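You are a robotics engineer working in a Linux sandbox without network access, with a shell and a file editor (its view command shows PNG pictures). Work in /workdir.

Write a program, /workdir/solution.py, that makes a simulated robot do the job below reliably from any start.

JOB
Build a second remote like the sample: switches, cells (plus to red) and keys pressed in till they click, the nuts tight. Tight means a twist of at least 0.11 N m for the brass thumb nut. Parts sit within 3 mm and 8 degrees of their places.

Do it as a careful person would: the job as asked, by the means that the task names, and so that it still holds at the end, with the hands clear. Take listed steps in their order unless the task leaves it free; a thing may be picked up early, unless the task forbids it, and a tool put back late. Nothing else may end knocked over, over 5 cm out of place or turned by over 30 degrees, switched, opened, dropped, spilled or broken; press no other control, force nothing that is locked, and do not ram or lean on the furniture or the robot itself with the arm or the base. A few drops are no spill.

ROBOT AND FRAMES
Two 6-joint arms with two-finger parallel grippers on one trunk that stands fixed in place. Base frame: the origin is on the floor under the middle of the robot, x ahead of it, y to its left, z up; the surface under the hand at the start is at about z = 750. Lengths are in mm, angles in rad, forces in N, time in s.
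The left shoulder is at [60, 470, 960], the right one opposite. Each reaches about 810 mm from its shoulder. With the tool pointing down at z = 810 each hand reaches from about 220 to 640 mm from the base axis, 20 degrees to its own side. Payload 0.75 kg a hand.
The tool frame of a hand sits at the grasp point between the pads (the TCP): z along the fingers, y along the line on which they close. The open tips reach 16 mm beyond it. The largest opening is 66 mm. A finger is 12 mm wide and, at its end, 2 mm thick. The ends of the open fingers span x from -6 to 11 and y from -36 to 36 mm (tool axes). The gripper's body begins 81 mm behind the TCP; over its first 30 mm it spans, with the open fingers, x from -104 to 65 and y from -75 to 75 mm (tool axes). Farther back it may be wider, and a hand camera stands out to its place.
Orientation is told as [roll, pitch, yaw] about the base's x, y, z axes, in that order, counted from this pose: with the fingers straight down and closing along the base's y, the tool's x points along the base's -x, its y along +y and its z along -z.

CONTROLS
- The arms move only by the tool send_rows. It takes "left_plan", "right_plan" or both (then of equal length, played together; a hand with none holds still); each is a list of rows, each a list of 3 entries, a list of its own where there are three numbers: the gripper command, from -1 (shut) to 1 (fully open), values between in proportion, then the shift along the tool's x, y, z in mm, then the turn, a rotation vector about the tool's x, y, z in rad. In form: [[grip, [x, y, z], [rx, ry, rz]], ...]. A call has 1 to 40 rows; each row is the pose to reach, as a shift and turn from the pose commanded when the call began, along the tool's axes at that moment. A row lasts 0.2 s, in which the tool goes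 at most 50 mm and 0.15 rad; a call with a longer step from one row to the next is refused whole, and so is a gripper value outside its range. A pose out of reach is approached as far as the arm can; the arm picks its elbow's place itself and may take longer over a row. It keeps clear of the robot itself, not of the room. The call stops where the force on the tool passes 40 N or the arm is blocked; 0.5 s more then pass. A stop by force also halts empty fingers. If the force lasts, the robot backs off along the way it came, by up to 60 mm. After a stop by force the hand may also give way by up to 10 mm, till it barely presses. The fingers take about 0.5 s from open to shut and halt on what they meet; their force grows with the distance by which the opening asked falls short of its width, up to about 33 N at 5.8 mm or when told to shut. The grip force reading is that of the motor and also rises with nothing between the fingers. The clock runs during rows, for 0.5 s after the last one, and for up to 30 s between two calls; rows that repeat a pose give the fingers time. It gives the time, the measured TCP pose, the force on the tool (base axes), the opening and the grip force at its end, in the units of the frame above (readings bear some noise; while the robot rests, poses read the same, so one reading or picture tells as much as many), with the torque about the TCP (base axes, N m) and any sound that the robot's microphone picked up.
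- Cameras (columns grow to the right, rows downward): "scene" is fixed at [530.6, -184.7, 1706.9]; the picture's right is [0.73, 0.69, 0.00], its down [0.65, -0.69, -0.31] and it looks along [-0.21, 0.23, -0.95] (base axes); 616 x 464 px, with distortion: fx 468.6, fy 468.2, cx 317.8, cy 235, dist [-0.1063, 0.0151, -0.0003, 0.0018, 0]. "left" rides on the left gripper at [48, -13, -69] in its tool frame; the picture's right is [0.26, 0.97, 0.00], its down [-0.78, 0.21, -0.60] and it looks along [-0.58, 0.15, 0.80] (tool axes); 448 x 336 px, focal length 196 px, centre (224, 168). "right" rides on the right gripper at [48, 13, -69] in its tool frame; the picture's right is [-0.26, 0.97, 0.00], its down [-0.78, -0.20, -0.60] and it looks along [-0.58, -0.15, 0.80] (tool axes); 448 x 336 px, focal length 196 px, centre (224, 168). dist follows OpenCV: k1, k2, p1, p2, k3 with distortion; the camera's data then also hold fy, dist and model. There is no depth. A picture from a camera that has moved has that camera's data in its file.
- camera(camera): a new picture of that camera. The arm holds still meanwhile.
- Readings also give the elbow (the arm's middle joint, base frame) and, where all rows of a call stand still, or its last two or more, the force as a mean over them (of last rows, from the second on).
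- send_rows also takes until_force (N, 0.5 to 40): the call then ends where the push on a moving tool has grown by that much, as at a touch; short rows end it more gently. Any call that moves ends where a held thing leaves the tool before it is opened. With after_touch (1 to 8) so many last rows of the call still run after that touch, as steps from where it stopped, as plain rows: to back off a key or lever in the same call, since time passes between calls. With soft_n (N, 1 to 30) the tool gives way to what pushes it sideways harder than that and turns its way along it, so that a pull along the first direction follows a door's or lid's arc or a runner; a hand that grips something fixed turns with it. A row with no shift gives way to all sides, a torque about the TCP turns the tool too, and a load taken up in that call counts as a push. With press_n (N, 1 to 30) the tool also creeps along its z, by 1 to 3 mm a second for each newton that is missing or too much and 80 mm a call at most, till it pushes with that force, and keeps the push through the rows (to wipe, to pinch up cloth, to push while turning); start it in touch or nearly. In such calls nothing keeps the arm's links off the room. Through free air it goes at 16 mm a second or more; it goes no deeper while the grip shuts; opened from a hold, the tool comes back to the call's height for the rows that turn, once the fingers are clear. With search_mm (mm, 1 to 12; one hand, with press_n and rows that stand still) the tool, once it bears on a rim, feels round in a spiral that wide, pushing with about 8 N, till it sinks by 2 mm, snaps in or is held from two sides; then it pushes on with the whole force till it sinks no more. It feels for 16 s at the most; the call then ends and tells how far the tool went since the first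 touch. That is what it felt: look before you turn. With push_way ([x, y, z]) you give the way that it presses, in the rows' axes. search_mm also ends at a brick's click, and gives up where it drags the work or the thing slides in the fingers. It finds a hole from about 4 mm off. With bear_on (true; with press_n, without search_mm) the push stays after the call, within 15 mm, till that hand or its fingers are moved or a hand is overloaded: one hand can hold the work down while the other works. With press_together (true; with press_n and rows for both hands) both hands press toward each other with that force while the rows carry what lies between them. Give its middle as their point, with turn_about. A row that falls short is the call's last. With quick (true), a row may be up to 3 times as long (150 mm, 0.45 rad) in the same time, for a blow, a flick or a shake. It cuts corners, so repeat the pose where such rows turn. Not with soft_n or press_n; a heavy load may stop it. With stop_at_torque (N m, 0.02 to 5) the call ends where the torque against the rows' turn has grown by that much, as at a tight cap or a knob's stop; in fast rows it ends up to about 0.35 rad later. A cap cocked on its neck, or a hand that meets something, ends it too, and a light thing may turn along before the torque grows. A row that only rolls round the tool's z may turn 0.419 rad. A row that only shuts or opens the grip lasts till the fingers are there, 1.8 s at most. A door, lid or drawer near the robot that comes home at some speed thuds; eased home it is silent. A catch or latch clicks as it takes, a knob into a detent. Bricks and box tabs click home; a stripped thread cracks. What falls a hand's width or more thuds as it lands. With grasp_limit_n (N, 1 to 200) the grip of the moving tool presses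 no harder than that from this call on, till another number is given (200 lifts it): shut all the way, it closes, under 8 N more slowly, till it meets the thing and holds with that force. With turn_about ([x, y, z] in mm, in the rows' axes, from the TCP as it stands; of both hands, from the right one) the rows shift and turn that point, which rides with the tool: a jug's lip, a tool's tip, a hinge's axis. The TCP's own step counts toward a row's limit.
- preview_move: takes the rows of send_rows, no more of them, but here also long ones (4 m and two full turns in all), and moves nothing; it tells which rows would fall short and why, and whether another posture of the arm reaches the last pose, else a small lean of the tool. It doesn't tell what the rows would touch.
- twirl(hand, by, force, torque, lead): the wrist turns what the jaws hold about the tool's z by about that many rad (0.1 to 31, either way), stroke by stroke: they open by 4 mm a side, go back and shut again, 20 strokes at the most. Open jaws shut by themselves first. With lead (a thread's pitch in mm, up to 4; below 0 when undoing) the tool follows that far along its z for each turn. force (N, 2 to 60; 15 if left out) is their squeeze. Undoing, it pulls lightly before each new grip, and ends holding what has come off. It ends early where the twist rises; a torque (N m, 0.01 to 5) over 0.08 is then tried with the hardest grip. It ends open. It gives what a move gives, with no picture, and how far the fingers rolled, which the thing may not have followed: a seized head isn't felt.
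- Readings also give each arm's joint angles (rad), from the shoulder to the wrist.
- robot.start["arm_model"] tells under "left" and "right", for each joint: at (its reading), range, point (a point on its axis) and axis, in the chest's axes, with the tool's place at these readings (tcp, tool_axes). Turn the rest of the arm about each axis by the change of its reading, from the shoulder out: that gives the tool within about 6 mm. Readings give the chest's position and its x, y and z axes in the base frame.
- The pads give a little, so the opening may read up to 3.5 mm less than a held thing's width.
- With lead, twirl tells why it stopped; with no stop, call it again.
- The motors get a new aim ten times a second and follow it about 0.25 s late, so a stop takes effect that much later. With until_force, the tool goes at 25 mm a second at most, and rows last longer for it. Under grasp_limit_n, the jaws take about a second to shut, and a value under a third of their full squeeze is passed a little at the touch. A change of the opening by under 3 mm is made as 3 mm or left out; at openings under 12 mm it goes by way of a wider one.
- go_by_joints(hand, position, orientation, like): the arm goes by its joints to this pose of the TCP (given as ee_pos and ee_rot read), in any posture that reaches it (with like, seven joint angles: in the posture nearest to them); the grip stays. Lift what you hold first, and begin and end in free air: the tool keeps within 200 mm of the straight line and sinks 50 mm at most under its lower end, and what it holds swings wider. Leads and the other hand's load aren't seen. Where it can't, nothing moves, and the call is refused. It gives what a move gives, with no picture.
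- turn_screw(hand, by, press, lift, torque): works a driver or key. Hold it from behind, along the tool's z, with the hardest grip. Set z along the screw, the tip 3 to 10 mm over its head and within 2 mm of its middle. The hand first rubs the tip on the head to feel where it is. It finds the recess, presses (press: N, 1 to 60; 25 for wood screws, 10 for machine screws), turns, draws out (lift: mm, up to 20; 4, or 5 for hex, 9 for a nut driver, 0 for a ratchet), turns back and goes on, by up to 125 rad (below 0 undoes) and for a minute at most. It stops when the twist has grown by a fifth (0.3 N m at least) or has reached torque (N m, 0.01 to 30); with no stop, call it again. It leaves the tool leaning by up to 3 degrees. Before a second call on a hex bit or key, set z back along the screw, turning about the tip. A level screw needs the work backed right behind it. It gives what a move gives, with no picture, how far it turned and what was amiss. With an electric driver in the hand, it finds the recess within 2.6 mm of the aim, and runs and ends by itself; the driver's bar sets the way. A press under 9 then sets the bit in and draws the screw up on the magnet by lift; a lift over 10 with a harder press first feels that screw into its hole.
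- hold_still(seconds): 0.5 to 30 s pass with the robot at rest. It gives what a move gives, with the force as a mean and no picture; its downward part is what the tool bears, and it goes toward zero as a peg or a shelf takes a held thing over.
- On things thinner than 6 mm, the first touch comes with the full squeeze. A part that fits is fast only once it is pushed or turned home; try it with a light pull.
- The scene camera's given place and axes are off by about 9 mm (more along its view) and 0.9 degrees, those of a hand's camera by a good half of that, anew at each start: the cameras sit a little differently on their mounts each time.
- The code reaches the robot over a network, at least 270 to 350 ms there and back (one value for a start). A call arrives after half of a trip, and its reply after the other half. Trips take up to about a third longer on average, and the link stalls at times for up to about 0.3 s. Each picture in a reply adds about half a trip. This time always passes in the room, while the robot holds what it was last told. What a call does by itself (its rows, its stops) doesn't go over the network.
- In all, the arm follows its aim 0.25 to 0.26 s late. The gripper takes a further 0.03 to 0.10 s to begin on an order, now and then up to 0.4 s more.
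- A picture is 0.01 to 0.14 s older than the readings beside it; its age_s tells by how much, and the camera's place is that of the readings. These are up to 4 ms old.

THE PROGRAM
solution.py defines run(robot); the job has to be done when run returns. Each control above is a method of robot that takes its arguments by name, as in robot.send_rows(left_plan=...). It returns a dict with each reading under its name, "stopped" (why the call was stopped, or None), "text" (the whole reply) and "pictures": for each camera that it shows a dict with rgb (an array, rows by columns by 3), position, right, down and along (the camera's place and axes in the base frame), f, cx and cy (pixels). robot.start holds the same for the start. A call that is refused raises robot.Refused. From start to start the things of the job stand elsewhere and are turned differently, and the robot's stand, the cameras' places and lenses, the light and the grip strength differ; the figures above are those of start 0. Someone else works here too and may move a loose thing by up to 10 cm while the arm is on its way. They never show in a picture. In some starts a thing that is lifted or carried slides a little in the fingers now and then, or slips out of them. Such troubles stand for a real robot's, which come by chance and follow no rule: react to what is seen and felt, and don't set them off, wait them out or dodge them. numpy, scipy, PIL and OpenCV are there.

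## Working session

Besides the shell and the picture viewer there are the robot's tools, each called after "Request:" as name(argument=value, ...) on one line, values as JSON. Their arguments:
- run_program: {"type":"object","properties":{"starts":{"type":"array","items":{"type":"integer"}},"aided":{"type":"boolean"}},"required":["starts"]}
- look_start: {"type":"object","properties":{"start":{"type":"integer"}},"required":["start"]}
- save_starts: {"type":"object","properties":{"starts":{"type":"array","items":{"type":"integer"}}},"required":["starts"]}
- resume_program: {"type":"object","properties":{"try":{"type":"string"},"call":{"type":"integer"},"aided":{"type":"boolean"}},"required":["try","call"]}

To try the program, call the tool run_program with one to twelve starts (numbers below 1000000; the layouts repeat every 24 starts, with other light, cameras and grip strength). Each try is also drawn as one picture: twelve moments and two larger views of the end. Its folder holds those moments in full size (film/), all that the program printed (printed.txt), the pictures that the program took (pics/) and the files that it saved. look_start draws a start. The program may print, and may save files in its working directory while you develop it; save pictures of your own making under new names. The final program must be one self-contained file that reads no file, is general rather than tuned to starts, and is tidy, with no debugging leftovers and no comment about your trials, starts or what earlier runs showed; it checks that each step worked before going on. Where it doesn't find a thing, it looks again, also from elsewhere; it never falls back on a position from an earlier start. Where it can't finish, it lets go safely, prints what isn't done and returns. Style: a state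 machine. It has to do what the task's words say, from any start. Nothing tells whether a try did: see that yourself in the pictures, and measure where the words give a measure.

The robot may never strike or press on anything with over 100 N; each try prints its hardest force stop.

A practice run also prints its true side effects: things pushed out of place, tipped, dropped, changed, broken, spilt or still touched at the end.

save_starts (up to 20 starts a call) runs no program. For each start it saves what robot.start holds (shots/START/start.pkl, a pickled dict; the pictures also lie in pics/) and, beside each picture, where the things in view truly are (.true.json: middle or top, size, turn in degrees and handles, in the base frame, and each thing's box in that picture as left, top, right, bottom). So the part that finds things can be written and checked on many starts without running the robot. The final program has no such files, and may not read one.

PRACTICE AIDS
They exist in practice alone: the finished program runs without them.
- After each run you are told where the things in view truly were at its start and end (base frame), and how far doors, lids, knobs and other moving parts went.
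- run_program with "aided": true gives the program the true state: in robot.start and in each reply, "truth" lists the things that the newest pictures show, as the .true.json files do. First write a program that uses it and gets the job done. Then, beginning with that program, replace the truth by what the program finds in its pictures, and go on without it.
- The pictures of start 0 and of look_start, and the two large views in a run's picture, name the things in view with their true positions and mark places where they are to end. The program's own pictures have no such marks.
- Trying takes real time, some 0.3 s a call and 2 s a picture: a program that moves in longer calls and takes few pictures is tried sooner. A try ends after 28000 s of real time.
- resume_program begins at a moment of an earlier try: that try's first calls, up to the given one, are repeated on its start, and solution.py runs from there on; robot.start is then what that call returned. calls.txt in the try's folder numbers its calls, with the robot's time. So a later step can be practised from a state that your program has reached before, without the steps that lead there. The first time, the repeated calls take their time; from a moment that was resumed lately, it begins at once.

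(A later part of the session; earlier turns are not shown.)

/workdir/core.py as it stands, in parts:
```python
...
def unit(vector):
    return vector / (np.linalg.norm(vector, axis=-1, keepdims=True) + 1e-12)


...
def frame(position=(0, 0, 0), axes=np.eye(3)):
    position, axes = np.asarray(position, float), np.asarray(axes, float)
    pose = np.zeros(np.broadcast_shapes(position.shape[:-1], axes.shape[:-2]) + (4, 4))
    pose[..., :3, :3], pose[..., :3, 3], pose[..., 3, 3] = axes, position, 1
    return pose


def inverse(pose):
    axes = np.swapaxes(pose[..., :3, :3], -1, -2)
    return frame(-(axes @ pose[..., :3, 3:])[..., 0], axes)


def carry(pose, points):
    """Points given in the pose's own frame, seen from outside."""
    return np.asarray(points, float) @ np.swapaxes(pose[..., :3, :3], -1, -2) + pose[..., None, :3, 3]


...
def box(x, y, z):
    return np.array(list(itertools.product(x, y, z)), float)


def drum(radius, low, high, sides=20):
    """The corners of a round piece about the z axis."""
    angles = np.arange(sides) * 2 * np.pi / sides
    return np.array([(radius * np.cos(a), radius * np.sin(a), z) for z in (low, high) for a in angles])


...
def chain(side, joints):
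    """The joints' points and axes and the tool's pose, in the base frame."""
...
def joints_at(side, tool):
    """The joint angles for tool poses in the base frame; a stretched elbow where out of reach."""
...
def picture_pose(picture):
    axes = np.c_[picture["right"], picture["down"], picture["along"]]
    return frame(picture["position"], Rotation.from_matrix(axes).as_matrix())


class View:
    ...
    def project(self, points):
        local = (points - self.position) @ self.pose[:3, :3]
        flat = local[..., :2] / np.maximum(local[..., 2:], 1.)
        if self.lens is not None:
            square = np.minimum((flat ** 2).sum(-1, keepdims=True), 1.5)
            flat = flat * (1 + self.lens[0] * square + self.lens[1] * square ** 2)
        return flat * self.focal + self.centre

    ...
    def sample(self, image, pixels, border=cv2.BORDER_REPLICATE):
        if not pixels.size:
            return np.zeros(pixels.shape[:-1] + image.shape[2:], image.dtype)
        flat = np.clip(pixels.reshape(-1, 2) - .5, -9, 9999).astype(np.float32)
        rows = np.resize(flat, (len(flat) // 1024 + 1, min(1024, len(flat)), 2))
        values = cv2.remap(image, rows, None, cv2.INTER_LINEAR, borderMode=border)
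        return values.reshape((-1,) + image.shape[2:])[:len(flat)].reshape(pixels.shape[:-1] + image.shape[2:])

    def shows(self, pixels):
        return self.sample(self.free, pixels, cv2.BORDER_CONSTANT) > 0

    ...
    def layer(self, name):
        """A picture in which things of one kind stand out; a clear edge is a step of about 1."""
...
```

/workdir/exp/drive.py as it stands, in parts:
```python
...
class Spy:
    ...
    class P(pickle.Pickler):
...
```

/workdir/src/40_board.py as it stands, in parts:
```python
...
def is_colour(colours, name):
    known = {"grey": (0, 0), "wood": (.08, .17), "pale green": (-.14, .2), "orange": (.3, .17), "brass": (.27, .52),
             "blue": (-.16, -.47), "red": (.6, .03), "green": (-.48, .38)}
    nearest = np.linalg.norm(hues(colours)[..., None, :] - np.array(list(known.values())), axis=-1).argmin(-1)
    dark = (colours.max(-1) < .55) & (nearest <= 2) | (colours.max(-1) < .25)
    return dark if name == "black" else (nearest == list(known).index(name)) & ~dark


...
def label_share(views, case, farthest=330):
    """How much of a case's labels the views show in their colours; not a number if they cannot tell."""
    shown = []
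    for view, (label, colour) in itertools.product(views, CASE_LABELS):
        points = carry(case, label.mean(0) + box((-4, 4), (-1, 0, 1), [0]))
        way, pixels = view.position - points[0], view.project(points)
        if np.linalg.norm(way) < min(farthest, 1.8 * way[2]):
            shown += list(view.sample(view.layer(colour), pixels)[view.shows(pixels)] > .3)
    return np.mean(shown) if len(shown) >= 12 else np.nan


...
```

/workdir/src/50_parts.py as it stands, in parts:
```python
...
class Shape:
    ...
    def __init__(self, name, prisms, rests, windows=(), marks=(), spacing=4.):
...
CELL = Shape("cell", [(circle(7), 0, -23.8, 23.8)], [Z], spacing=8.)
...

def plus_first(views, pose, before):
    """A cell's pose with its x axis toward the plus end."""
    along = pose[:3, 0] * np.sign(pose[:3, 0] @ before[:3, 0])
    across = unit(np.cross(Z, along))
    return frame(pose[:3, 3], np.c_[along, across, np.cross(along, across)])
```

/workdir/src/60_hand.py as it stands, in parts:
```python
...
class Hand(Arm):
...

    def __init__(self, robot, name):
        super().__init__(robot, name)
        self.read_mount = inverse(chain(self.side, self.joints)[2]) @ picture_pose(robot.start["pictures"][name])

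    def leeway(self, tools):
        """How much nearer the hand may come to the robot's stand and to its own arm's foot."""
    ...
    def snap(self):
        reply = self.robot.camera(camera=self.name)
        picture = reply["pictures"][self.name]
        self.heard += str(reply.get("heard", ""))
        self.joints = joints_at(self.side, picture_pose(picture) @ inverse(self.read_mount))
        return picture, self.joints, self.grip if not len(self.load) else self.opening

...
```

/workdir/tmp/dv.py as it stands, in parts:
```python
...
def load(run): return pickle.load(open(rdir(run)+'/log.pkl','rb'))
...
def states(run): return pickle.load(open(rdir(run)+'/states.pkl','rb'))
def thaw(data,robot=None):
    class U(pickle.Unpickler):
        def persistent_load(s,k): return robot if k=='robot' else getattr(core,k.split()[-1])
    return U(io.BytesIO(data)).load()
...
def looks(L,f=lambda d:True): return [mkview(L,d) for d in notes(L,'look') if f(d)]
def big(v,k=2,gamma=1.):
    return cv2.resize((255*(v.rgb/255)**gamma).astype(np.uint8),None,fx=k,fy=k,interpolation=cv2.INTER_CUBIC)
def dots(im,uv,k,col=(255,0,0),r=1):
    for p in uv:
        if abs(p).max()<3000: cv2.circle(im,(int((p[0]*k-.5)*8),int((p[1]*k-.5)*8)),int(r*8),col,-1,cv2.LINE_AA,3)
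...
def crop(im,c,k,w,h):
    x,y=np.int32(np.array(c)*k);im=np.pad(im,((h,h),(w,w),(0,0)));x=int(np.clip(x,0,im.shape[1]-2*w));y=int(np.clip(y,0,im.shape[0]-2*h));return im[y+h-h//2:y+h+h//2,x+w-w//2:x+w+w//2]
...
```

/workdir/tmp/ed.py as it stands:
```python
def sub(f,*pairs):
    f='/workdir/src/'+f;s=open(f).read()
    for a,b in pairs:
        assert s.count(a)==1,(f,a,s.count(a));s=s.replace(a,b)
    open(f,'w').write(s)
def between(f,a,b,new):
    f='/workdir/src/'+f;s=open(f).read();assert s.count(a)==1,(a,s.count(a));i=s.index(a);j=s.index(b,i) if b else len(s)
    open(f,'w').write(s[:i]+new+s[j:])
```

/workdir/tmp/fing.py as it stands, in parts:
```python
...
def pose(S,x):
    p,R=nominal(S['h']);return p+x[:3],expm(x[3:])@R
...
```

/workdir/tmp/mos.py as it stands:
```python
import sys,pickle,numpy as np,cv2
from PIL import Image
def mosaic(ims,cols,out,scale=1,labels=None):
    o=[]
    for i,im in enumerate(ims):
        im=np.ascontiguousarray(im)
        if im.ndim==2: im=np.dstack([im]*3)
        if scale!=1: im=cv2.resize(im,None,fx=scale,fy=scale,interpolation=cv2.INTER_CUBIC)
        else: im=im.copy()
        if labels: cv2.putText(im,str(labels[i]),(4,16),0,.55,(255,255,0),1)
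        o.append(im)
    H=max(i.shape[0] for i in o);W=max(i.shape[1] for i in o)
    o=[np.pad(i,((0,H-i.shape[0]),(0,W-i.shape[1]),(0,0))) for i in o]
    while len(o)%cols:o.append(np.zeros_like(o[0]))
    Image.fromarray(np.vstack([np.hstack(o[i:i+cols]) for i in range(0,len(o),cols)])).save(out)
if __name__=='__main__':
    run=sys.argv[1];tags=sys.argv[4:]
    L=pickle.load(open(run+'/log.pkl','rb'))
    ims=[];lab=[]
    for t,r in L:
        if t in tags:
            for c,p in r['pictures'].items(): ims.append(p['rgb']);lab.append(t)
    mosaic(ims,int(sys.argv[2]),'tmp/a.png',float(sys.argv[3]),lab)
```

```bash
cd /workdir && sed -n 1,280p src/80_job.py
```

```text
# ---------------------------------------------------------------------------- the job

class Fit:
    """How parts of one shape go into the case; the heights count from their seats."""

    def __init__(self, entry, inside, release=0.):
        self.entry = entry                      # where the part first meets the case
        self.inside = inside                    # below which it has surely found its way in
        self.release = release                  # how far the fingers take it without force


FITS = {SWITCH: Fit(5.9, 3.2), CELL: Fit(13., 4.8, 3.), PLATE: Fit(16., 3.), KEY: Fit(4.8, 2.4), NUT: Fit(11., 7.5, 4.)}
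KINDS = ([(SWITCH, "black")] * 8 + [(CELL, "orange")] * 2 + [(PLATE, "pale green")]
         + [(KEY, colour) for colour in KEY_COLOURS] + [(NUT, "brass")] * 2)
PITCH = .8                                      # of the studs' thread
STROKE = 2.8                                    # how far the wrist turns to either side
TIGHT = .14                                     # the twist to be felt on a nut after the turn has ended, in N m


class Job:
    """A state machine: each state is a method that returns the next state, or None at the end."""
    MOST_SETBACKS = 40

    def __init__(self, robot):
        self.robot, self.bench = robot, Bench()
        self.chance = np.random.default_rng(0)
        self.hands, self.hand = [Hand(robot, name) for name in ("left", "right")], None
        self.scene = robot.start["pictures"]["scene"]
        self.todo = None                        # the seats yet to be filled, in order: (shape, colour, seat)
        self.spots = BENCH_SPOTS                # what the next survey has to show
        self.part = self.plan = self.seat = None
        self.held = self.origin = None          # the part's pose in the hand, and the one that it was taken from
        self.strokes = 0                        # begun on the nut that is on its stud
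        self.home = self.stand = None           # the case's pose as it was found, and for the work on the nuts
        self.views = []
        self.failed, self.setbacks = None, 0

    def run(self):
        state = self.set_up
        while state:
            state = self.step(state)

    def step(self, state):
        try:
            return state()
        except (Setback, self.robot.Refused) as trouble:
            print(f"Setback in {state.__name__}: {trouble}")
            self.failed, self.setbacks = state.__name__, self.setbacks + 1
            if state in (self.give_up, self.finish):
                return self.report
            return self.recover if self.setbacks < self.MOST_SETBACKS else self.give_up

    # ------------------------------------------------------------------------ shared steps

    def use(self, hand):
        """Makes this the hand at work, with the other one out of its way."""
        if self.hand not in (None, hand):
            self.hand.park(self.bench.relief())
        self.hand = hand
        return hand

    def look(self):
        view = self.hand.look(self.bench.case)
        if self.bench.case.lost:
            raise Setback("the case is not where it was")
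        return view

    def look_at_part(self):
        """Adds a view of the part from another side."""
        part, relief = self.part, self.bench.relief()
        tool = self.hand.vantage(part.place, relief, self.views, max(125, 2 * part.shape.radius),
                                 part.pose[:3, 0] * (part.shape is CELL))
        self.hand.travel(tool, relief, WIDEST)
        self.views.append(self.look())

    def open_seats(self):
        return [seat for shape, colour, seat in self.todo if (shape, colour) == (self.part.shape, self.part.colour)]

    def make_plan(self):
        seats = self.bench.case.pose @ np.array(self.open_seats())
        self.plan = plan_move(self.part.shape, self.part.pose, shifted(seats, FITS[self.part.shape].release * Z),
                              self.hands, self.bench.relief(self.part))

    def survey_round(self, place):
        self.spots = BENCH_SPOTS[np.linalg.norm(BENCH_SPOTS[:, :2] - place[:2], axis=1) < 125]
        return self.survey

    def hold(self, held):
        """Notes how the part lies in the fingers; None if they are empty."""
        self.held, self.hand.load = held, np.zeros((0, 3))
        if held is not None:
            self.hand.load = carry(held, np.vstack([self.part.shape.corners, self.part.shape.points]))

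    def has_slipped(self):
        return self.held is not None and self.hand.opening < self.plan.width - 4

    def regard(self, doubt):
        """Looks how the part lies in the fingers now."""
        part, view = self.part, self.look()
        if self.has_slipped():
            raise Setback(f"the {part.shape.name} has slipped out")
        self.hold(fit_held(part.shape, part.layer, view, self.hand.tool, self.held, doubt))
        part.pose = self.hand.tool @ self.held

    def close_fingers(self, tool, up, width):
        """Comes down round a thing and grips it."""
        hand = self.hand
        hand.move(shifted(tool, 7 * up), 7)
        hand.settle(shifted(tool, 7 * up), (.8, .8, 2), 2)
        hand.move(tool, 3)
        hand.settle(tool, (1., 1., 1.), 2)
        if hand.miss(tool).max() > 2.5:
            raise Setback("the fingers do not get down round the part")
        opening = hand.grip
        hand.set_grip(0, 3)
        if not width - 4 < hand.opening < width + 2:
            hand.set_grip(opening, 2)
            raise Setback("the fingers missed the part")

    def let_go(self, play, rise=24):
        """Opens the fingers and takes them straight up."""
        hand = self.hand
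        hand.relax()
        hand.set_grip(min(self.plan.width + play, WIDEST), 2)
        self.hold(None)
        hand.move(shifted(hand.tool, rise * Z), 5)

    def over_seat(self, height):
        """The tool pose that holds the part this high over its seat; after each miss it aims a little elsewhere."""
        count = self.part.misses % 10
        aside = .5 * np.sqrt(count) * np.array([np.cos(2.4 * count), np.sin(2.4 * count),
                                                .7 * np.sin(4.1 * count) / self.part.shape.radius])
        return shifted(level_stepped(self.bench.case.pose @ self.seat, aside) @ inverse(self.held), height * Z)

    def height(self):
        """How high the part in the fingers is over its seat."""
        return (self.hand.tool @ self.held)[2, 3] - self.seat[2, 3]

    def press_till_click(self, forces):
        hand = self.hand
        for force in forces:
            if "snap" not in hand.heard and hand.force[2] < 31:
                hand.press(force)
        self.bench.case.unsettle(2)

    def bear_on_nut(self, force):
        """Presses on the nut in the fingers, and holds the case in its place by it."""
        aside = self.stand @ self.seat - self.hand.tool @ self.held
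        self.hand.press(force, np.clip(aside[:2, 3], -3, 3))

    def follow_nut(self):
        """Notes where the fingers have taken the nut, and the case with it."""
        case = self.bench.case
        self.part.pose = self.hand.tool @ self.held
        case.pose = shifted(case.pose, (self.part.pose - case.pose @ self.seat)[:3, 3] * [1, 1, 0])
        case.unsettle(2)

    def elbow_bends(self, cases):
        """For each hand, pose of the case and nut yet to be turned: the elbow's angle over that nut."""
        places = carry(cases, [seat[:3, 3] + 30 * Z for shape, _, seat in self.todo if shape is NUT])
        return np.array([hand.elbow_bend(places) for hand in self.hands])

    def drag_case(self, goal):
        """Takes the case by its plate and draws it over the board to a pose."""
        case, relief = self.bench.case, self.bench.relief()
        plate = next(part for part in self.bench.parts if part.shape is PLATE).seat
        hand, grip = plan_drag(case.pose @ plate, goal @ plate, self.hands, relief)
        self.use(hand).travel(shifted(case.pose @ plate @ grip, 25 * Z), relief, WIDEST)
        self.look()
        self.close_fingers(case.pose @ plate @ grip, Z, GRIPS[PLATE].widths[0])
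        hand.move(goal @ plate @ grip, 3)
        hand.relax()
        case.pose = goal
        case.unsettle(3)
        hand.set_grip(WIDEST, 2)
        hand.move(shifted(hand.tool, 30 * Z), 5)
        self.look()

    # ------------------------------------------------------------------------ the states: finding things

    def set_up(self):
        """Finds the board, and where each hand and its camera truly are."""
        if self.failed:
            for hand in self.hands:
                hand.follow(np.linspace(hand.joints, hand.PARKED, 25))
            self.hand, self.scene = None, self.robot.camera(camera="scene")["pictures"]["scene"]
        board = locate_board(self.scene)
        for hand in self.hands:
            self.use(hand).calibrate(board, self.bench.relief())
        return self.survey

    def survey(self):
        """Takes pictures of the spots in question and finds the things in them."""
        spots, self.spots, views = self.spots, BENCH_SPOTS, []
        relief, worker = self.bench.relief(), self.hand
        plans = survey_plan(self.hands, spots, 3, 185, self.chance)
        for hand in sorted(self.hands, key=lambda hand: hand is not worker):
            tools = list(plans[hand])
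            while tools:
                tool = tools.pop(hand.effort(np.array(tools)).argmin())
                self.use(hand).travel(tool, relief, None if len(hand.load) else WIDEST)
                views.append(hand.look())
        at_work = self.part if self.held is not None or self.strokes else None
        self.bench.take_stock(views, [(shape, colour) for shape, colour, _ in self.todo] if self.todo else KINDS, at_work)
        if self.todo is None:
            kinds = KINDS[:11] + [(KEY, colour) for colour in self.bench.order] + KINDS[15:]
            seats = SWITCH_SEATS + CELL_SEATS + [PLATE_SEAT] + KEY_SEATS + NUT_SEATS
            self.todo = [(*kind, seat) for kind, seat in zip(kinds, seats)]
        if self.todo and self.todo[0][0] is not NUT:
            self.home = self.bench.case.first_pose
        if not at_work:
            return self.choose
        if self.strokes:
            return self.grip_nut
        self.use(self.plan.hand)
        return self.set_aside if self.plan.seat is None else self.bring

    def choose(self):
        """Picks the next part: switches, cells, the plate, keys, nuts."""
        case = self.bench.case.pose
        if not self.todo:
            return self.check_case
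        if self.todo[0][0] is NUT:
            self.stand = case
            if self.elbow_bends(case).max(0).min() < .58:
                return self.draw_case_near
        kinds = [(shape, colour) for shape, colour, _ in self.todo if shape is self.todo[0][0]]
        loose = [part for part in self.bench.parts if part.seat is None and (part.shape, part.colour) in kinds]
        for self.part in sorted(loose, key=lambda part: (part.setbacks, np.linalg.norm(part.place - case[:3, 3]))):
            self.make_plan()
            if self.plan:
                self.use(self.plan.hand)
                return self.inspect
        self.part = None
        raise Setback(f"no {kinds[0][0].name} is in sight that a hand can take and fit")

    def inspect(self):
        """Looks at the part from near by, to find just how it lies."""
        part, self.views = self.part, []
        self.look_at_part()
        for _ in range(3):
            self.look_at_part()
            found, score = self.bench.match(part.shape, part.colour, self.views, part.place, 6.)
            if score > .55:
                part.pose = plus_first(self.views, found.pose, part.pose) if part.shape is CELL else found.pose
                self.make_plan()
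                return self.take if self.plan else self.choose
        self.bench.parts.remove(part)
        raise Setback(f"the {part.colour} {part.shape.name} is not where it was")

    # ------------------------------------------------------------------------ the states: moving a part

    def take(self):
        part, plan = self.part, self.plan
        hand, opening = self.use(plan.hand), min(plan.width + plan.play, WIDEST)
        tool = part.pose @ plan.grip
        up = unit(Z - tool[2, 1] * tool[:3, 1])
        hand.travel(shifted(tool, 20 * up), self.bench.relief(), opening)
        view = self.look()
        part.pose = polish(part.shape, part.layer, self.views + [view, view], part.pose, spread(.7, .02))
        if colour_share([view], carry(part.pose, part.shape.corners * .4), part.colour) < .4:
            raise Setback(f"the {part.shape.name} is no longer under the fingers")
        self.close_fingers(part.pose @ plan.grip, up, plan.width)
        self.origin = part.pose
        self.hold(squeezed(inverse(hand.tool) @ part.pose, inverse(plan.grip)))
        hand.move(shifted(hand.tool, 22 * up), 6)
        if plan.seat is None:
            return self.put_down
        seat = self.open_seats()[plan.seat]
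        self.seat = seat @ nearest_like(part.shape, inverse(self.bench.case.pose @ seat) @ plan.goal)
        if part.shape is PLATE:                 # its edges show best here, over the white board
            self.regard(.7)
        return self.bring

    def set_aside(self):
        """Picks a free spot for the part in the fingers, or else the one that it came from."""
        opening = min(self.plan.width + self.plan.play, WIDEST)
        goal = plan_rest(self.part.shape, self.held, self.hand, opening, self.bench.relief(self.part))
```

```bash
cd /workdir && sed -n 280,520p src/80_job.py; cat src/90_run.py exp/drive.py exp/cfg.py tmp/dv.py tmp/sh.py tmp/st.py tmp/ins.py
```

```text
        goal = plan_rest(self.part.shape, self.held, self.hand, opening, self.bench.relief(self.part))
        self.plan.goal, self.plan.seat = self.origin if goal is None else goal, None
        return self.put_down

    def put_down(self):
        """Puts the part down, to take it anew."""
        part, plan, hand = self.part, self.plan, self.hand
        hand.travel(shifted(plan.goal @ inverse(self.held), 15 * Z), self.bench.relief(part))
        self.regard(.7)
        goal = plan.goal @ inverse(self.held)
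        hand.move(shifted(goal, 4 * Z), 6)
        hand.lower(shifted(goal, -.3 * Z))
        part.pose = laid_flat(part.shape, hand.tool @ self.held)
        self.let_go(plan.play)
        return self.inspect

    def bring(self):
        """Brings the part over its seat, high enough to be clear of the case wherever that stands."""
        part, hand = self.part, self.hand
        if part.shape is NUT:                   # with the camera toward the case
            seats = self.seat @ GRIPS[NUT].likes
            tools = self.bench.case.pose @ seats @ inverse(self.held)
            outward = unit(tools[:, :3, 3] - self.bench.case.pose[:3, 3])
            self.seat = seats[(hand.strain(tools) - (tools[:, :3, 0] * outward).sum(1)).argmin()]
        bottom = carry(self.seat, part.shape.corners)[:, 2].min()
        hand.travel(self.over_seat(STUD_TOP + 9 - bottom), self.bench.relief(part))
        self.regard(.25 if part.shape is PLATE else .7)
        return self.aim

    # ------------------------------------------------------------------------ the states: fitting a part

    def aim(self):
        """Holds the part just over its seat, by what the camera shows of both."""
        part, hand, fit = self.part, self.hand, FITS[self.part.shape]
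        seated = self.over_seat(fit.release)
        room = self.bench.relief(part).room(seated, self.plan.width + 2, 0)
        if not hand.reaches(seated) or room < -2 or -seated[2, 2] < STEEPEST_FIT - .05:
            raise Setback(f"the {part.shape.name} has slid too far in the fingers")
        hand.move(self.over_seat(fit.entry + 3.5), 6)
        self.regard(.25 if part.shape is PLATE else .5)
        hand.settle(self.over_seat(fit.entry + 2.5), (.45, .45, 1.5), 5)
        return self.insert

    def insert(self):
        """Lowers the part, and lifts it again if it stands on the rim."""
        part, hand, fit = self.part, self.hand, FITS[self.part.shape]
        hand.heard = ""
        hand.lower(self.over_seat(fit.entry - 4.3))
        if self.height() < fit.entry - 2.2 and "snap" not in hand.heard:
            hand.lower(shifted(hand.tool, (fit.release - self.height() - .5) * Z))
        self.bench.case.unsettle(1.5)
        if "snap" in hand.heard or self.height() < fit.inside:
            return self.press if part.shape in (SWITCH, KEY) else self.release
        part.misses += 1
        hand.relax()
        hand.move(shifted(hand.tool, (fit.entry + 4 - self.height()) * Z), 3)
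        if part.misses % 7 == 0:
            raise Setback(f"the {part.shape.name} does not go in")
        return self.aim

    def press(self):
        """Presses the part home in the fingers."""
        self.press_till_click((8, 13, 18, 22))
        return self.release

    def release(self):
        part, hand = self.part, self.hand
        part.pose = hand.tool @ self.held
        self.let_go(TIGHT_PLAY)
        if part.shape is NUT:
            self.strokes = 1
            return self.grip_nut
        return self.check_plate if part.shape is PLATE else self.record if "snap" in hand.heard else self.poke

    def poke(self):
        """Presses the part home with the finger tips; one that stays too high is taken anew."""
        hand, part = self.hand, self.part
        self.look()
        seat = self.bench.case.pose @ self.seat
        top = seat[2, 3] + (6 if part.shape is KEY else part.shape.corners[:, 2].max())
        turns, leans = box((-np.pi / 2, np.pi / 2), np.arange(-.4, .41, .1), [0]).T[:2]
        axes = tool_axes(np.arctan2(seat[1, 0], seat[0, 0]) + turns, leans)
        tools = frame(np.r_[seat[:2, 3], top] - axes @ TIP, axes)
        tool = tools[(.3 * hand.effort(tools) + hand.strain(tools) + 3 * np.abs(leans)).argmin()]
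        hand.travel(shifted(tool, 14 * Z), self.bench.relief(), 13)
        self.look()
        hand.move(shifted(tool, 6 * Z), 4)
        hand.settle(shifted(tool, 6 * Z), (.7, .7, 2), 2)
        hand.lower(tool)
        self.press_till_click((8, 14, 20, 25, 29))
        is_home = "snap" in hand.heard or hand.miss(tool)[2] < 1.2 and hand.force[2] > 15
        hand.relax()
        hand.move(shifted(hand.tool, 24 * Z), 5)
        if not is_home:
            raise Setback(f"the {part.shape.name} does not click in")
        return self.record

    def check_plate(self):
        """Looks how the plate lies on its posts, since the keys have to follow its slots."""
        part, self.views = self.part, []
        part.pose = frame(np.r_[part.place[:2], self.seat[2, 3]], laid_flat(PLATE, part.pose)[:3, :3])
        for _ in range(2):
            self.look_at_part()
        part.pose = polish(PLATE, part.layer, self.views, part.pose, level_doubt(.8, .01))
        if part.likeness(self.views) < .25:
            raise Setback("the plate does not lie on its posts")
        seat = inverse(self.bench.case.pose) @ part.pose
        self.todo = [(shape, colour, seat @ inverse(self.seat) @ goal if shape is KEY else goal)
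                     for shape, colour, goal in self.todo]
        self.seat = seat
        return self.record

    def turn_nut(self):
        """Turns the nut by one stroke of the wrist, in small steps once it is near the plate."""
        hand = self.hand
        free = (self.height() - 1.2) * 2 * np.pi / PITCH
        self.bear_on_nut(6)
        twists = [0]
        while (left := STROKE + hand.side * hand.joints[5]) > .05:
            turn = min(left, np.clip(free, .08, 1.2))
            hand.roll(turn, .145)
            free -= turn
            twists.append(hand.twist)
            if max(twists[-1] - .04, np.mean(twists[-2:])) > .11:
                return self.tighten
        return self.swing_back

    def tighten(self):
        """Bears down on the nut, so that the case holds against the twist, and feels whether it is tight."""
        self.bear_on_nut(10)
        twists = []
        for _ in range(3):
            self.hand.roll(.025, .145)
            twists.append(self.hand.twist)
        if np.mean(twists[1:]) < TIGHT:
            return self.turn_nut
        self.follow_nut()
        self.bench.case.swing(self.part.place, -.05)
        self.let_go(TIGHT_PLAY)
        return self.record

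    def swing_back(self):
        """Lets go of the nut and turns the wrist back over it."""
        self.follow_nut()
        self.let_go(TIGHT_PLAY, 8)
        self.hand.roll(self.hand.side * self.hand.joints[5] - STROKE, .4)
        self.strokes += 1
        return self.grip_nut if self.strokes < 20 else self.give_up

    def grip_nut(self):
        """Takes the nut on its stud with the tool along the stud and the wrist turned back."""
        part, place = self.part, (self.bench.case.pose @ self.seat)[:3, 3]
        hand = self.use(max(self.hands, key=lambda hand: hand.elbow_bend(place + 30 * Z)))
        if hand.elbow_bend(place + 30 * Z) < .5:
            return self.draw_case_near
        above = hand.upright(place + 32 * Z, STROKE)
        if (np.abs(step_between(hand.tool, above)) > [6, 6, 15, .2, .2, .2]).any():
            hand.travel(above, self.bench.relief(), self.plan.width + TIGHT_PLAY)
        view = self.look()
        guess = frame(np.r_[(self.bench.case.pose @ self.seat)[:2, 3], part.place[2]])
        part.pose = polish(NUT, part.layer, [view], guess, spread([.4, .4, 2], .003), (4, 3, 2))
        self.close_fingers(hand.upright(part.place + 18 * Z, STROKE), Z, self.plan.width)
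        self.hold(inverse(hand.tool) @ part.pose)
        return self.turn_nut

    def draw_case_near(self):
        """Draws the case to where a hand can point straight down at each stud."""
        shifts = box(np.arange(-48, 49, 4), np.arange(-60, 61, 4), [0])
        cases = shifted(self.bench.case.pose, shifts)
        lack = np.maximum(.68 - self.elbow_bends(cases).max(0).min(-1), 0)
        self.stand = cases[(1000 * lack + np.linalg.norm(shifts, axis=1)).argmin()]
        self.drag_case(self.stand)
        return self.grip_nut if self.strokes else self.choose

    def check_case(self):
        """Looks at the finished remote, and draws it back to its place if it is off that."""
        case = self.bench.case
        self.hand.travel(self.hand.vantage(case.pose[:3, 3], self.bench.relief(), distance=170), self.bench.relief(), WIDEST)
        self.look()
        off = step_between(case.pose, self.home)
        if np.linalg.norm(off[:2]) > 25 or abs(off[5]) > .25:
            self.drag_case(self.home)
        return self.finish

    def record(self):
        """Notes that the part is in its seat."""
        self.part.seat, self.strokes = self.seat, 0
        self.todo = [(shape, colour, seat) for shape, colour, seat in self.todo
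                     if shape is not self.part.shape or np.linalg.norm(seat[:3, 3] - self.seat[:3, 3]) > 8]
        return self.choose

    # ------------------------------------------------------------------------ the states: trouble and the end

    def recover(self):
        """Takes the hand up after a setback, and picks the way to go on."""
        hand, part = self.hand, self.part
        if self.failed == "set_up" or self.todo is None:
            return self.set_up if self.failed == "set_up" else self.survey
        if part:
            part.setbacks += 1
        slipped = self.has_slipped()
        if self.failed in ("insert", "press") and self.held is not None and not slipped:
            if self.height() < FITS[part.shape].inside:
                return self.release
        if hand.grip == 0 and (slipped or self.strokes or self.held is None):
            hand.relax()
            hand.set_grip(min(hand.opening + TIGHT_PLAY, WIDEST), 2)
            self.hold(None)
        if hand.tool[2, 3] < 80:
            hand.relax()
            hand.move(shifted(hand.tool, 22 * Z), 5)
        if self.bench.case.lost or not part or self.failed == "survey":
            return self.survey
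        if self.strokes:
            return self.grip_nut
        if slipped:
            self.bench.parts.remove(part)
            return self.survey_round(hand.tool[:3, 3])
        if self.held is not None:
            return self.set_aside
        return self.inspect if self.failed in ("poke", "check_plate") else self.survey_round(part.place)

    def give_up(self):
        """Puts down what the hand holds."""
        if self.held is not None:
            if not self.strokes and not self.has_slipped():
                self.set_aside()()
            else:
                self.let_go(TIGHT_PLAY)
        return self.finish

    def finish(self):
        if self.hand and self.hand.calibration:
            self.hand.park(self.bench.relief())
        return self.report

    def report(self):
        left = Counter(f"{colour} {shape.name}" for shape, colour, *_ in (KINDS if self.todo is None else self.todo))
        print("Not fitted: " + ", ".join(f"{count} x {name}" for name, count in left.items()) if left
              else "The remote is built.")


def run(robot):
    Job(robot).run()
import pickle, traceback, time, io, copy
np.set_printoptions(precision=2, suppress=True, linewidth=200)
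class Spy:
    """Logs every call."""
    def __init__(s, robot):
        s._r = robot; s.start = robot.start; s.Refused = robot.Refused; s.log = [('start', {}, robot.start)]; s.n = 0
    def __getattr__(s, name):
        f = getattr(s._r, name)
        def g(**kw):
            r = f(**kw); s.n += 1; q = dict(r)
            if q.get('pictures'): q['pictures'] = {k: dict(p, rgb=cv2.imencode('.png', p['rgb'], [cv2.IMWRITE_PNG_COMPRESSION, 1])[1]) for k, p in q['pictures'].items()}
            s.log.append((name, kw, q)); return r
        return g
    def note(s, tag, data): s.log.append(('note', tag, data))
CONST = {'SWITCH': SWITCH, 'KEY': KEY, 'NUT': NUT, 'CELL': CELL, 'PLATE': PLATE}
def freeze(job):
    class P(pickle.Pickler):
        def persistent_id(s, o):
            if isinstance(o, Spy): return 'robot'
            if isinstance(o, Shape): return o.name.upper()
            if isinstance(o, type) and o.__name__ in globals() and o.__module__ == Job.__module__: return 'class ' + o.__name__
    views, job.views = job.views, []
    f = io.BytesIO(); P(f).dump(job); job.views = views; return f.getvalue()
def thaw(data, robot, names=None):
    names = names or globals()
    class U(pickle.Unpickler):
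        def persistent_load(s, k): return robot if k == 'robot' else names[k.split()[-1]]
    return U(io.BytesIO(data)).load()
def watch(robot):
    place = Hand.place
    def logged(h, shot, case=None, *a):
        before = h.calibration.tool(shot[1]); cb = case and case.pose
        v = place(h, shot, case, *a); job = robot.job; p = job.part
        idx = max(i for i, e in enumerate(robot.log) if e[0] == 'camera' and h.name in e[2]['pictures'] and np.allclose(e[2]['pictures'][h.name]['position'], shot[0]['position']))
        robot.note('look', dict(tag=robot.state, hand=h.name, idx=idx, opening=shot[2], pose=v.pose, mount=h.mount, case=case and case.pose, cb=cb, marks=(v.board_marks, v.case_marks), step=step_between(before, h.calibration.tool(shot[1])), part=p and (p.shape.name, p.layer, p.pose), held=job.held, n=robot.n))
        return v
    Hand.place = logged
_print = print
def run(robot):
    spy = Spy(robot); watch(spy)
    def say(*a, **k):
        if str(a[0]).startswith('Setback'): spy.note('setback', a[0][11:]); a = (f'[{spy.n}]', a[0][11:150])
        _print(*a, **k)
    globals()['print'] = say
    try:
        if RESUME:
            name, call = RESUME
            if callable(name): name = name(robot)
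            st = [c for c in pickle.load(open(f'/workdir/runs/{name}/states.pkl', 'rb')) if c[0] <= call][-1]
            assert st[0] == call, st[:2]
            job = thaw(st[2], spy); state = getattr(job, st[1]); spy.n = call
        else:
            job = Job(spy); state = job.set_up
        spy.job = job; states = []
        state = globals().get('patch', lambda j, s: s)(job, state)
        while state:
            spy.state = state.__name__
            states.append((spy.n, state.__name__, freeze(job))); spy.note('state', (spy.n, state.__name__))
            if STOP(job, state.__name__, len(states)): break
            state = job.step(state)
    except Exception: print(traceback.format_exc()[-1200:])
    finally:
        pickle.dump(spy.log, open('log.pkl', 'wb')); pickle.dump(states, open('states.pkl', 'wb'))
RESUME = None
def STOP(job, state, n): return job.setbacks > 5
RESUME = None
def STOP(job, state, n):
    if job.todo and job.todo[0][0] is SWITCH: job.todo = [t for t in job.todo if t[0] is not SWITCH]
    return job.setbacks > 4 or n > 260
import sys,pickle,glob,time,io;sys.path.insert(0,'/workdir');sys.path.insert(0,'/workdir/tmp')
from core import *
import core
from mos import mosaic
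np.set_printoptions(precision=2,suppress=True,linewidth=200)
SHAPES={s.name:s for s in(SWITCH,KEY,NUT,CELL,PLATE)}
def rdir(run): return sorted(glob.glob(f'/workdir/runs/{run}*'))[0] if not glob.glob(f'/workdir/runs/{run}') else f'/workdir/runs/{run}'
def load(run): return pickle.load(open(rdir(run)+'/log.pkl','rb'))
def notes(L,tag): return [d for k,t,d in L if k=='note' and t==tag]
class Dummy:
    def __init__(s,L): s.start=L[0][2]
def states(run): return pickle.load(open(rdir(run)+'/states.pkl','rb'))
def thaw(data,robot=None):
    class U(pickle.Unpickler):
        def persistent_load(s,k): return robot if k=='robot' else getattr(core,k.split()[-1])
    return U(io.BytesIO(data)).load()
def pic(L,idx,hand):
    p=L[idx][2]['pictures'][hand]; return dict(p,rgb=cv2.imdecode(p['rgb'],1))
def mkview(L,d):
    v=View(pic(L,d['idx'],d['hand']),d['mount'])
    for piece,side in itertools.product(FINGER,(-1,1)): v.cover(on_finger(piece,side,d['opening']))
    v.pose=d['pose'];balance(v);v.d=d;v.tool=v.pose@inverse(d['mount']);v.board_marks,v.case_marks=d['marks'];return v
def looks(L,f=lambda d:True): return [mkview(L,d) for d in notes(L,'look') if f(d)]
def big(v,k=2,gamma=1.):
    return cv2.resize((255*(v.rgb/255)**gamma).astype(np.uint8),None,fx=k,fy=k,interpolation=cv2.INTER_CUBIC)
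def dots(im,uv,k,col=(255,0,0),r=1):
    for p in uv:
        if abs(p).max()<3000: cv2.circle(im,(int((p[0]*k-.5)*8),int((p[1]*k-.5)*8)),int(r*8),col,-1,cv2.LINE_AA,3)
def draw_shape(im,v,shape,P,k,col=(255,0,255)):
    o,c=facing(shape,v,P[None]);p=v.project(carry(P,shape.points));dots(im,p[(o[0]!=0)|(c[0]>.3)],k,col)
def draw_case(im,v,case,k):
    P=[box((x-14,x+14),(y-5,y+5),[SOCKET_RIM]) for x in SOCKET_X for y in SOCKET_Y]+[np.array([[PLATE_X,y,STUD_TOP] for y in POST_Y])]
    for p in P:
        p=carry(case,p)
        if ((p-v.position)@v.pose[:3,2]).min()>10: dots(im,v.project(p),k,(255,0,0))
def crop(im,c,k,w,h):
    x,y=np.int32(np.array(c)*k);im=np.pad(im,((h,h),(w,w),(0,0)));x=int(np.clip(x,0,im.shape[1]-2*w));y=int(np.clip(y,0,im.shape[0]-2*h));return im[y+h-h//2:y+h+h//2,x+w-w//2:x+w+w//2]
def origin(L):
    T=L[0][2].get('truth')
    return np.array([t['centre'] for t in T if 'plate' in t['name']][0])+[-60,220,-11] if T else None
# sh.py RUN k cols a b [crop] [nodraw] : looks between calls a and b
from dv import *
L=load(sys.argv[1]);k=float(sys.argv[2]);cols=int(sys.argv[3]);a,b=int(sys.argv[4]),int(sys.argv[5]);ims=[];lab=[]
opt=sys.argv[6:];tags=[o for o in opt if o not in('nodraw',) and not o.isdigit()];cr=[int(o) for o in opt if o.isdigit()]
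for v in looks(L,lambda d:a<=d['n']<=b and (not tags or d['tag'] in tags)):
    im=big(v,k,.75);d=v.d
    P=d['part'] and (v.tool@d['held'] if d['held'] is not None else d['part'][2])
    if 'nodraw' not in opt:
        if d['case'] is not None: draw_case(im,v,d['case'],k)
        if d['part']: draw_shape(im,v,SHAPES[d['part'][0]],P,k)
    if cr and d['part']: im=crop(im,v.project(P[:3,3]),k,cr[0],cr[-1])
    ims.append(im);lab.append(f"{d['n']} {d['tag']} {d['hand'][0]} {d['marks'][0]} {d['marks'][1]}")
mosaic(ims,cols,'tmp/a.png',labels=lab)
# st.py RUN : state list
from dv import *
L=load(sys.argv[1]);a=int(sys.argv[2]) if sys.argv[2:] else 0;b=int(sys.argv[3]) if sys.argv[3:] else 1e9;o=[];n=0
for k,t,d in L:
    if k=='note' and t=='state':
        n=d[0]
        if a<=n<=b:o.append(('\n' if d[1]=='choose' else '')+f'{d[0]}:{d[1]}')
    if k=='note' and t=='setback' and a<=n<=b:o.append(f'<{d[:60]}>')
print(' '.join(o))
# ins.py RUNGLOB [shape]: height/force through insert..press
from dv import *
for run in sorted(glob.glob('runs/'+sys.argv[1]+'*')):
    run=run[5:];L=load(run);S=states(run);calls=[e for e in L[1:] if e[0]!='note'];n0=S[0][0]
    for i,(n,st,data) in enumerate(S):
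        if st=='insert' and (len(sys.argv)<3 or thaw(data).part.shape.name in sys.argv[2:]):
            j=thaw(data);k=i+1+(i+1<len(S) and S[i+1][1]=='press');end=S[k][0] if k<len(S) else n+4;nxt=S[k][1] if k<len(S) else '';o=[];seat=j.bench.case.pose@j.seat
            P=j.hand.tool@j.held;s=inverse(j.bench.case.pose)@P;e=spin_of(s[:3,:3]@j.seat[:3,:3].T)
            for k,kw,r in calls[n-n0:end-n0-(2 if nxt in('aim','recover') else 0)]:
                if k=='camera': o.append('cam');continue
                j.hand.take_in(r);s=(inverse(j.bench.case.pose)@j.hand.tool@j.held)[:3,3]-j.seat[:3,3];o.append(f"{s[2]:.1f}/{j.hand.force[2]:.0f}({s[0]:.1f},{s[1]:.1f}){r.get('heard','')}")
            print(run[9:],n,j.part.shape.name[:2],j.hand.name[0],f'y{j.seat[1,3]:.0f}',np.degrees(e).round(0).astype(int),' '.join(o),nxt)
```

```bash
cd /workdir && cat tmp/h13.py; echo ------; cat tmp/h14.py; echo -----; cat tmp/h10.py; cat tmp/ed.py; cat build.py
```

```text
from dv import *
for run in sorted(glob.glob('runs/021*')):
    run=run[5:];L=load(run);S=states(run);j=thaw(S[3][2]);calls=[e for e in L[1:] if e[0]!='note']
    for h in j.hands:
        o=[]
        for a,b in zip(calls,calls[1:]):
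            if a[0]=='send_rows' and b[0]=='camera' and h.name in b[2]['pictures']:
                h.take_in(a[2]);T=chain(h.side,h.joints)[2];C=picture_pose(b[2]['pictures'][h.name])@inverse(h.read_mount)
                D=inverse(T)@C;o.append(np.r_[D[:3,3],1000*spin_of(D[:3,:3])])
        print(run,h.name,np.mean(o,0),np.std(o,0))
------
from dv import *
for run in sorted(glob.glob('runs/021*'))[:4]:
    run=run[5:];L=load(run);S=states(run);j=thaw(S[3][2]);calls=[e for e in L[1:] if e[0]!='note']
    for h in j.hands:
        A=[];B=[];R=[];raw=[]
        for a,b in zip(calls,calls[1:]):
            if a[0]=='send_rows' and b[0]=='camera' and h.name in b[2]['pictures']:
                h.take_in(a[2]);T=chain(h.side,h.joints)[2];C=picture_pose(b[2]['pictures'][h.name]);D=inverse(T)@C
                A.append(np.c_[T[:3,:3],np.eye(3)]);B.append(C[:3,3]-T[:3,3]);raw.append(np.r_[D[:3,3],1000*spin_of(D[:3,:3]@h.read_mount[:3,:3].T)])
        x=np.linalg.lstsq(np.vstack(A),np.concatenate(B),rcond=None)[0];res=(np.vstack(A)@x-np.concatenate(B)).reshape(-1,3)
        print(run,h.name,x,res.std(0),h.read_mount[:3,3])
    if run.endswith('t0'): print(np.array(raw)[:12]);print({k:v for k,v in b[2].items() if k!='pictures'});print({k:v for k,v in L[0][2]['pictures']['left'].items() if k!='rgb'})
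-----
from dv import *
R={1:[],-1:[]}
for run in sorted(glob.glob('runs/021*')):
    run=run[5:];L=load(run);S=states(run)
    for i,(n,st,data) in enumerate(S[:-1]):
        if st=='take':
            j=thaw(data)
            if j.part.shape is not CELL: continue
            V=looks(L,lambda d:S[i-1][0]<d['n']<=n);P=polish(CELL,'yellow',V,j.part.pose,spread([1,1,.3],.03));o=[]
            for v in V:
                for e in(1,-1):
                    c=carry(P,[[24*e,0,0]])[0];cos=unit(v.position-c)@P[:3,0]*e
                    if cos>.35:
                        pts=box([24*e],(-1,0,1),np.arange(-2,2.1,.5))[:,None]+drum(3.8,0,0,16)[:16,::-1]
                        col=v.sample(v.rgb/v.white,v.project(carry(P,pts.reshape(-1,3)))).reshape(-1,16,3);t=((col[...,0]-col[...,2])/(col[...,0]+col[...,2]+.02))
                        R[e].append(np.percentile(t,70,axis=1).min())
print(np.sort(R[1]),np.sort(R[-1]),sep='\n')
def sub(f,*pairs):
    f='/workdir/src/'+f;s=open(f).read()
    for a,b in pairs:
        assert s.count(a)==1,(f,a,s.count(a));s=s.replace(a,b)
    open(f,'w').write(s)
def between(f,a,b,new):
    f='/workdir/src/'+f;s=open(f).read();assert s.count(a)==1,(a,s.count(a));i=s.index(a);j=s.index(b,i) if b else len(s)
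    open(f,'w').write(s[:i]+new+s[j:])
import glob,sys
parts=sorted(glob.glob('/workdir/src/[0-9]*.py'))
extra=[a for a in sys.argv[1:] if a.endswith('.py')]
src=''.join(open(p).read() for p in parts)
open('/workdir/core.py','w').write(src)
if extra or 'final' in sys.argv:
    open('/workdir/solution.py','w').write(src+''.join('\n\n'+open(e).read() for e in extra))
```

```bash
cd /workdir/tmp && cp -r ../src src_1400 && cat > e.py <<'E'
from ed import *
sub('60_hand.py',('''    def __init__(self, robot, name):
        super().__init__(robot, name)
        self.read_mount = inverse(chain(self.side, self.joints)[2]) @ picture_pose(robot.start["pictures"][name])

''',''),
('''        picture = reply["pictures"][self.name]
        self.heard += str(reply.get("heard", ""))
        self.joints = joints_at(self.side, picture_pose(picture) @ inverse(self.read_mount))
        return picture, self.joints,''','''        self.heard += str(reply.get("heard", ""))
        return reply["pictures"][self.name], self.joints,'''))
sub('40_board.py',('''            shown += list(view.sample(view.layer(colour), pixels)[view.shows(pixels)] > .3)
''','''            matches, colours = view.sample(view.layer(colour), pixels) > .3, view.sample(view.rgb, pixels) / view.white
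            hidden = is_colour(colours, "orange") | is_colour(colours, "brass") | is_colour(colours, "black")
            shown += list(matches[view.shows(pixels) & (matches | ~hidden)])
'''))
between('50_parts.py','def plus_first',None,'''def plus_evidence(views, pose):
    """How clearly a cell's plus end lies toward its +x: that face is orange round its nub, the other one grey."""
    evidence = 0.
    for view, end in itertools.product(views, (1, -1)):
        rings = box([24. * end], (-1, 0, 1), np.arange(-2, 2.1, .5))[:, None] + drum(3.8, 0, 0, 16)[:16, ::-1]
        points = carry(pose, rings)
        pixels = view.project(points)
        if end * unit(view.position - points[0, 0]) @ pose[:3, 0] > .35 and view.shows(pixels).all():
            red, _, blue = np.moveaxis(view.sample(view.rgb / view.white, pixels), -1, 0)
            tint = np.percentile((red - blue) / (red + blue + .02), 70, axis=1).min()
            evidence += end * np.clip(tint / .15 - 1, -1, 1)
    return evidence


def levelled(pose, along):
    """A cell's pose with its x axis toward this way and its y axis level."""
    along = pose[:3, 0] * np.sign(pose[:3, 0] @ along)
    across = unit(np.cross(Z, along))
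    return frame(pose[:3, 3], np.c_[along, across, np.cross(along, across)])
''')
E
python3 e.py && cd .. && python3 build.py && cat > tmp/h15.py <<'E'
from dv import *
for run in sorted(glob.glob('runs/'+sys.argv[1]+'*')):
    run=run[5:];L=load(run);S=states(run)
    for i,(n,st,data) in enumerate(S[:-1]):
        if st=='take':
            j=thaw(data)
            if j.part.shape is not CELL: continue
            V=looks(L,lambda d:S[i-1][0]<d['n']<=n);P=j.part.pose
            print(run,n,P[:3,3].round(),P[:3,0],[(round(float(unit(v.position-P[:3,3])@P[:3,0]),2),round(float(plus_evidence([v],P)),2)) for v in V])
E
python3 tmp/h15.py 021
```

```text
021_start0 107 [  16. -363.    7.] [ 0.01 -1.    0.  ] [(0.68, 1.0), (-0.67, 0.69)]
021_start0 127 [ -28. -189.    7.] [-0.93  0.38 -0.  ] [(0.67, 1.0), (-0.67, 0.67)]
021_start0 186 [  64. -365.    7.] [-0. -1.  0.] [(0.67, 0.57), (-0.68, 0.66)]
021_start0 207 [ -28. -189.    7.] [-0.93  0.37 -0.  ] [(0.67, 1.0), (-0.67, 0.71)]
021_start10 91 [  17. -365.    7.] [ 0.02 -1.    0.  ] [(0.66, 0.53), (-0.68, 0.72)]
021_start10 109 [ -28. -201.    7.] [-0.7  -0.71 -0.  ] [(0.65, 0.32), (0.61, -0.21)]
021_start10 130 [-78. -40.   7.] [-0.36 -0.93 -0.  ] [(0.66, -0.26), (0.63, -0.59)]
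021_start10 167 [-31. -31.  22.] [ 0.   -0.98 -0.18] [(-0.78, 0.17), (0.46, 0.0)]
021_start10 244 [-81. -36.   5.] [-0.38 -0.93  0.01] [(-0.65, 0.86), (0.67, -0.02)]
021_start10 289 [-79. -38.   7.] [-0.37 -0.93  0.  ] [(-0.66, 0.84), (0.67, 1.0)]
021_start10 324 [  65. -365.    7.] [ 0.01 -1.    0.  ] [(0.66, 0.33), (-0.67, 0.62)]
021_start10 344 [ -29. -200.    7.] [-0.7  -0.71 -0.  ] [(0.65, -0.19), (0.61, -0.34)]
021_start10 363 [-78. -40.   7.] [-0.39 -0.92  0.  ] [(0.65, -0.41), (0.75, -0.24)]
021_start10 414 [-82.  53.   7.] [-0.37 -0.93  0.  ] [(-0.66, 0.87), (0.67, 1.0)]
021_start13 88 [  17. -365.    7.] [ 0.02 -1.    0.  ] [(0.65, 1.0), (-0.67, 0.77)]
021_start13 107 [ -69. -123.    7.] [-0.01 -1.    0.  ] [(0.65, -0.88), (0.59, -0.16)]
021_start13 176 [-29. -35.  21.] [ 0.   -0.98 -0.17] [(0.51, 0.0), (-0.78, 0.22)]
021_start2 90 [  16. -365.    7.] [ 0. -1. -0.] [(0.66, 1.0), (-0.66, 0.63)]
021_start2 122 [  64. -365.    7.] [ 0. -1.  0.] [(-0.67, 0.65), (0.65, 1.0)]
021_start2 140 [-75.   3.   7.] [ 0.37 -0.93  0.  ] [(-0.54, 0.74), (0.65, 1.0)]
021_start2 294 [-77.  -1.   7.] [ 0.01 -1.    0.  ] [(-0.67, 0.68), (0.67, 1.0)]
021_start5 90 [  17. -365.    7.] [ 0.02 -1.    0.  ] [(0.66, 1.0), (-0.67, 0.74)]
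021_start5 109 [-80. -80.   7.] [-0. -1. -0.] [(0.66, 0.23), (0.6, -0.08)]
021_start5 193 [-80. -79.   7.] [ 0.01 -1.   -0.  ] [(-0.67, 0.71), (0.67, 1.0)]
021_start5 288 [-80. -82.   7.] [-0.01 -1.    0.  ] [(-0.68, 0.46), (0.66, 0.22)]
021_start5 374 [-80.   8.   7.] [-0.72 -0.69  0.  ] [(-0.68, 0.78), (0.64, 1.0)]
021_start5 418 [  65. -365.    7.] [-0.01 -1.    0.  ] [(0.66, 1.0), (-0.66, 0.81)]
021_start5 438 [ -77. -201.    7.] [-0.71  0.71  0.  ] [(0.66, 1.0), (-0.67, 0.8)]
021_start5 523 [-79.  13.   7.] [ 0.01 -1.   -0.  ] [(-0.65, 0.8), (0.67, 1.0)]
021_start8 89 [  17. -365.    7.] [ 0.03 -1.    0.  ] [(0.63, 1.0), (-0.68, 0.67)]
021_start8 110 [  -2. -131.    7.] [ 0.01  1.   -0.  ] [(-0.65, 0.89), (-0.67, 0.85)]
021_start8 141 [  65. -365.    7.] [ 0.03 -1.   -0.  ] [(0.66, 1.0), (-0.67, 0.71)]
021_start8 161 [ -81. -201.    7.] [-0.71  0.71  0.  ] [(0.67, 1.0), (-0.66, 0.73)]
021_start8 256 [-26.  30.  23.] [ 0.   -0.99  0.13] [(0.76, 1.0), (-0.57, 1.0)]
021_start8 362 [ 58. 150.   7.] [ 0.93 -0.37 -0.  ] [(0.63, 0.66), (-0.57, 0.58)]
```

```bash
cd /workdir && cat > tmp/h16.py <<'E'
from dv import *
ims=[];lab=[]
for run,ns in (('021_start13',(88,107)),('021_start10',(91,130,289,344)),('021_start5',(109,288)),('021_start8',(110,362))):
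    L=load(run);S=states(run)
    for i,(n,st,data) in enumerate(S[:-1]):
        if st=='take' and n in ns:
            j=thaw(data)
            V=looks(L,lambda d:S[i-1][0]<d['n']<=n);P=j.part.pose
            for v in V:
                e=np.sign(unit(v.position-P[:3,3])@P[:3,0]);im=big(v,6,.8)
                dots(im,v.project(carry(P,np.array([24*e,0,0])+drum(3.8,0,0,8)[:8,::-1])),6,(255,0,255),1)
                ims.append(crop(im,v.project(carry(P,[[20*e,0,0]])[0]),6,240,240));lab.append(f'{run[9:]} {n} {e:.0f} {plus_evidence([v],P):.2f}')
mosaic(ims,5,'tmp/a.png',labels=lab)
E
python3 tmp/h16.py
```

```text
(no output)
```

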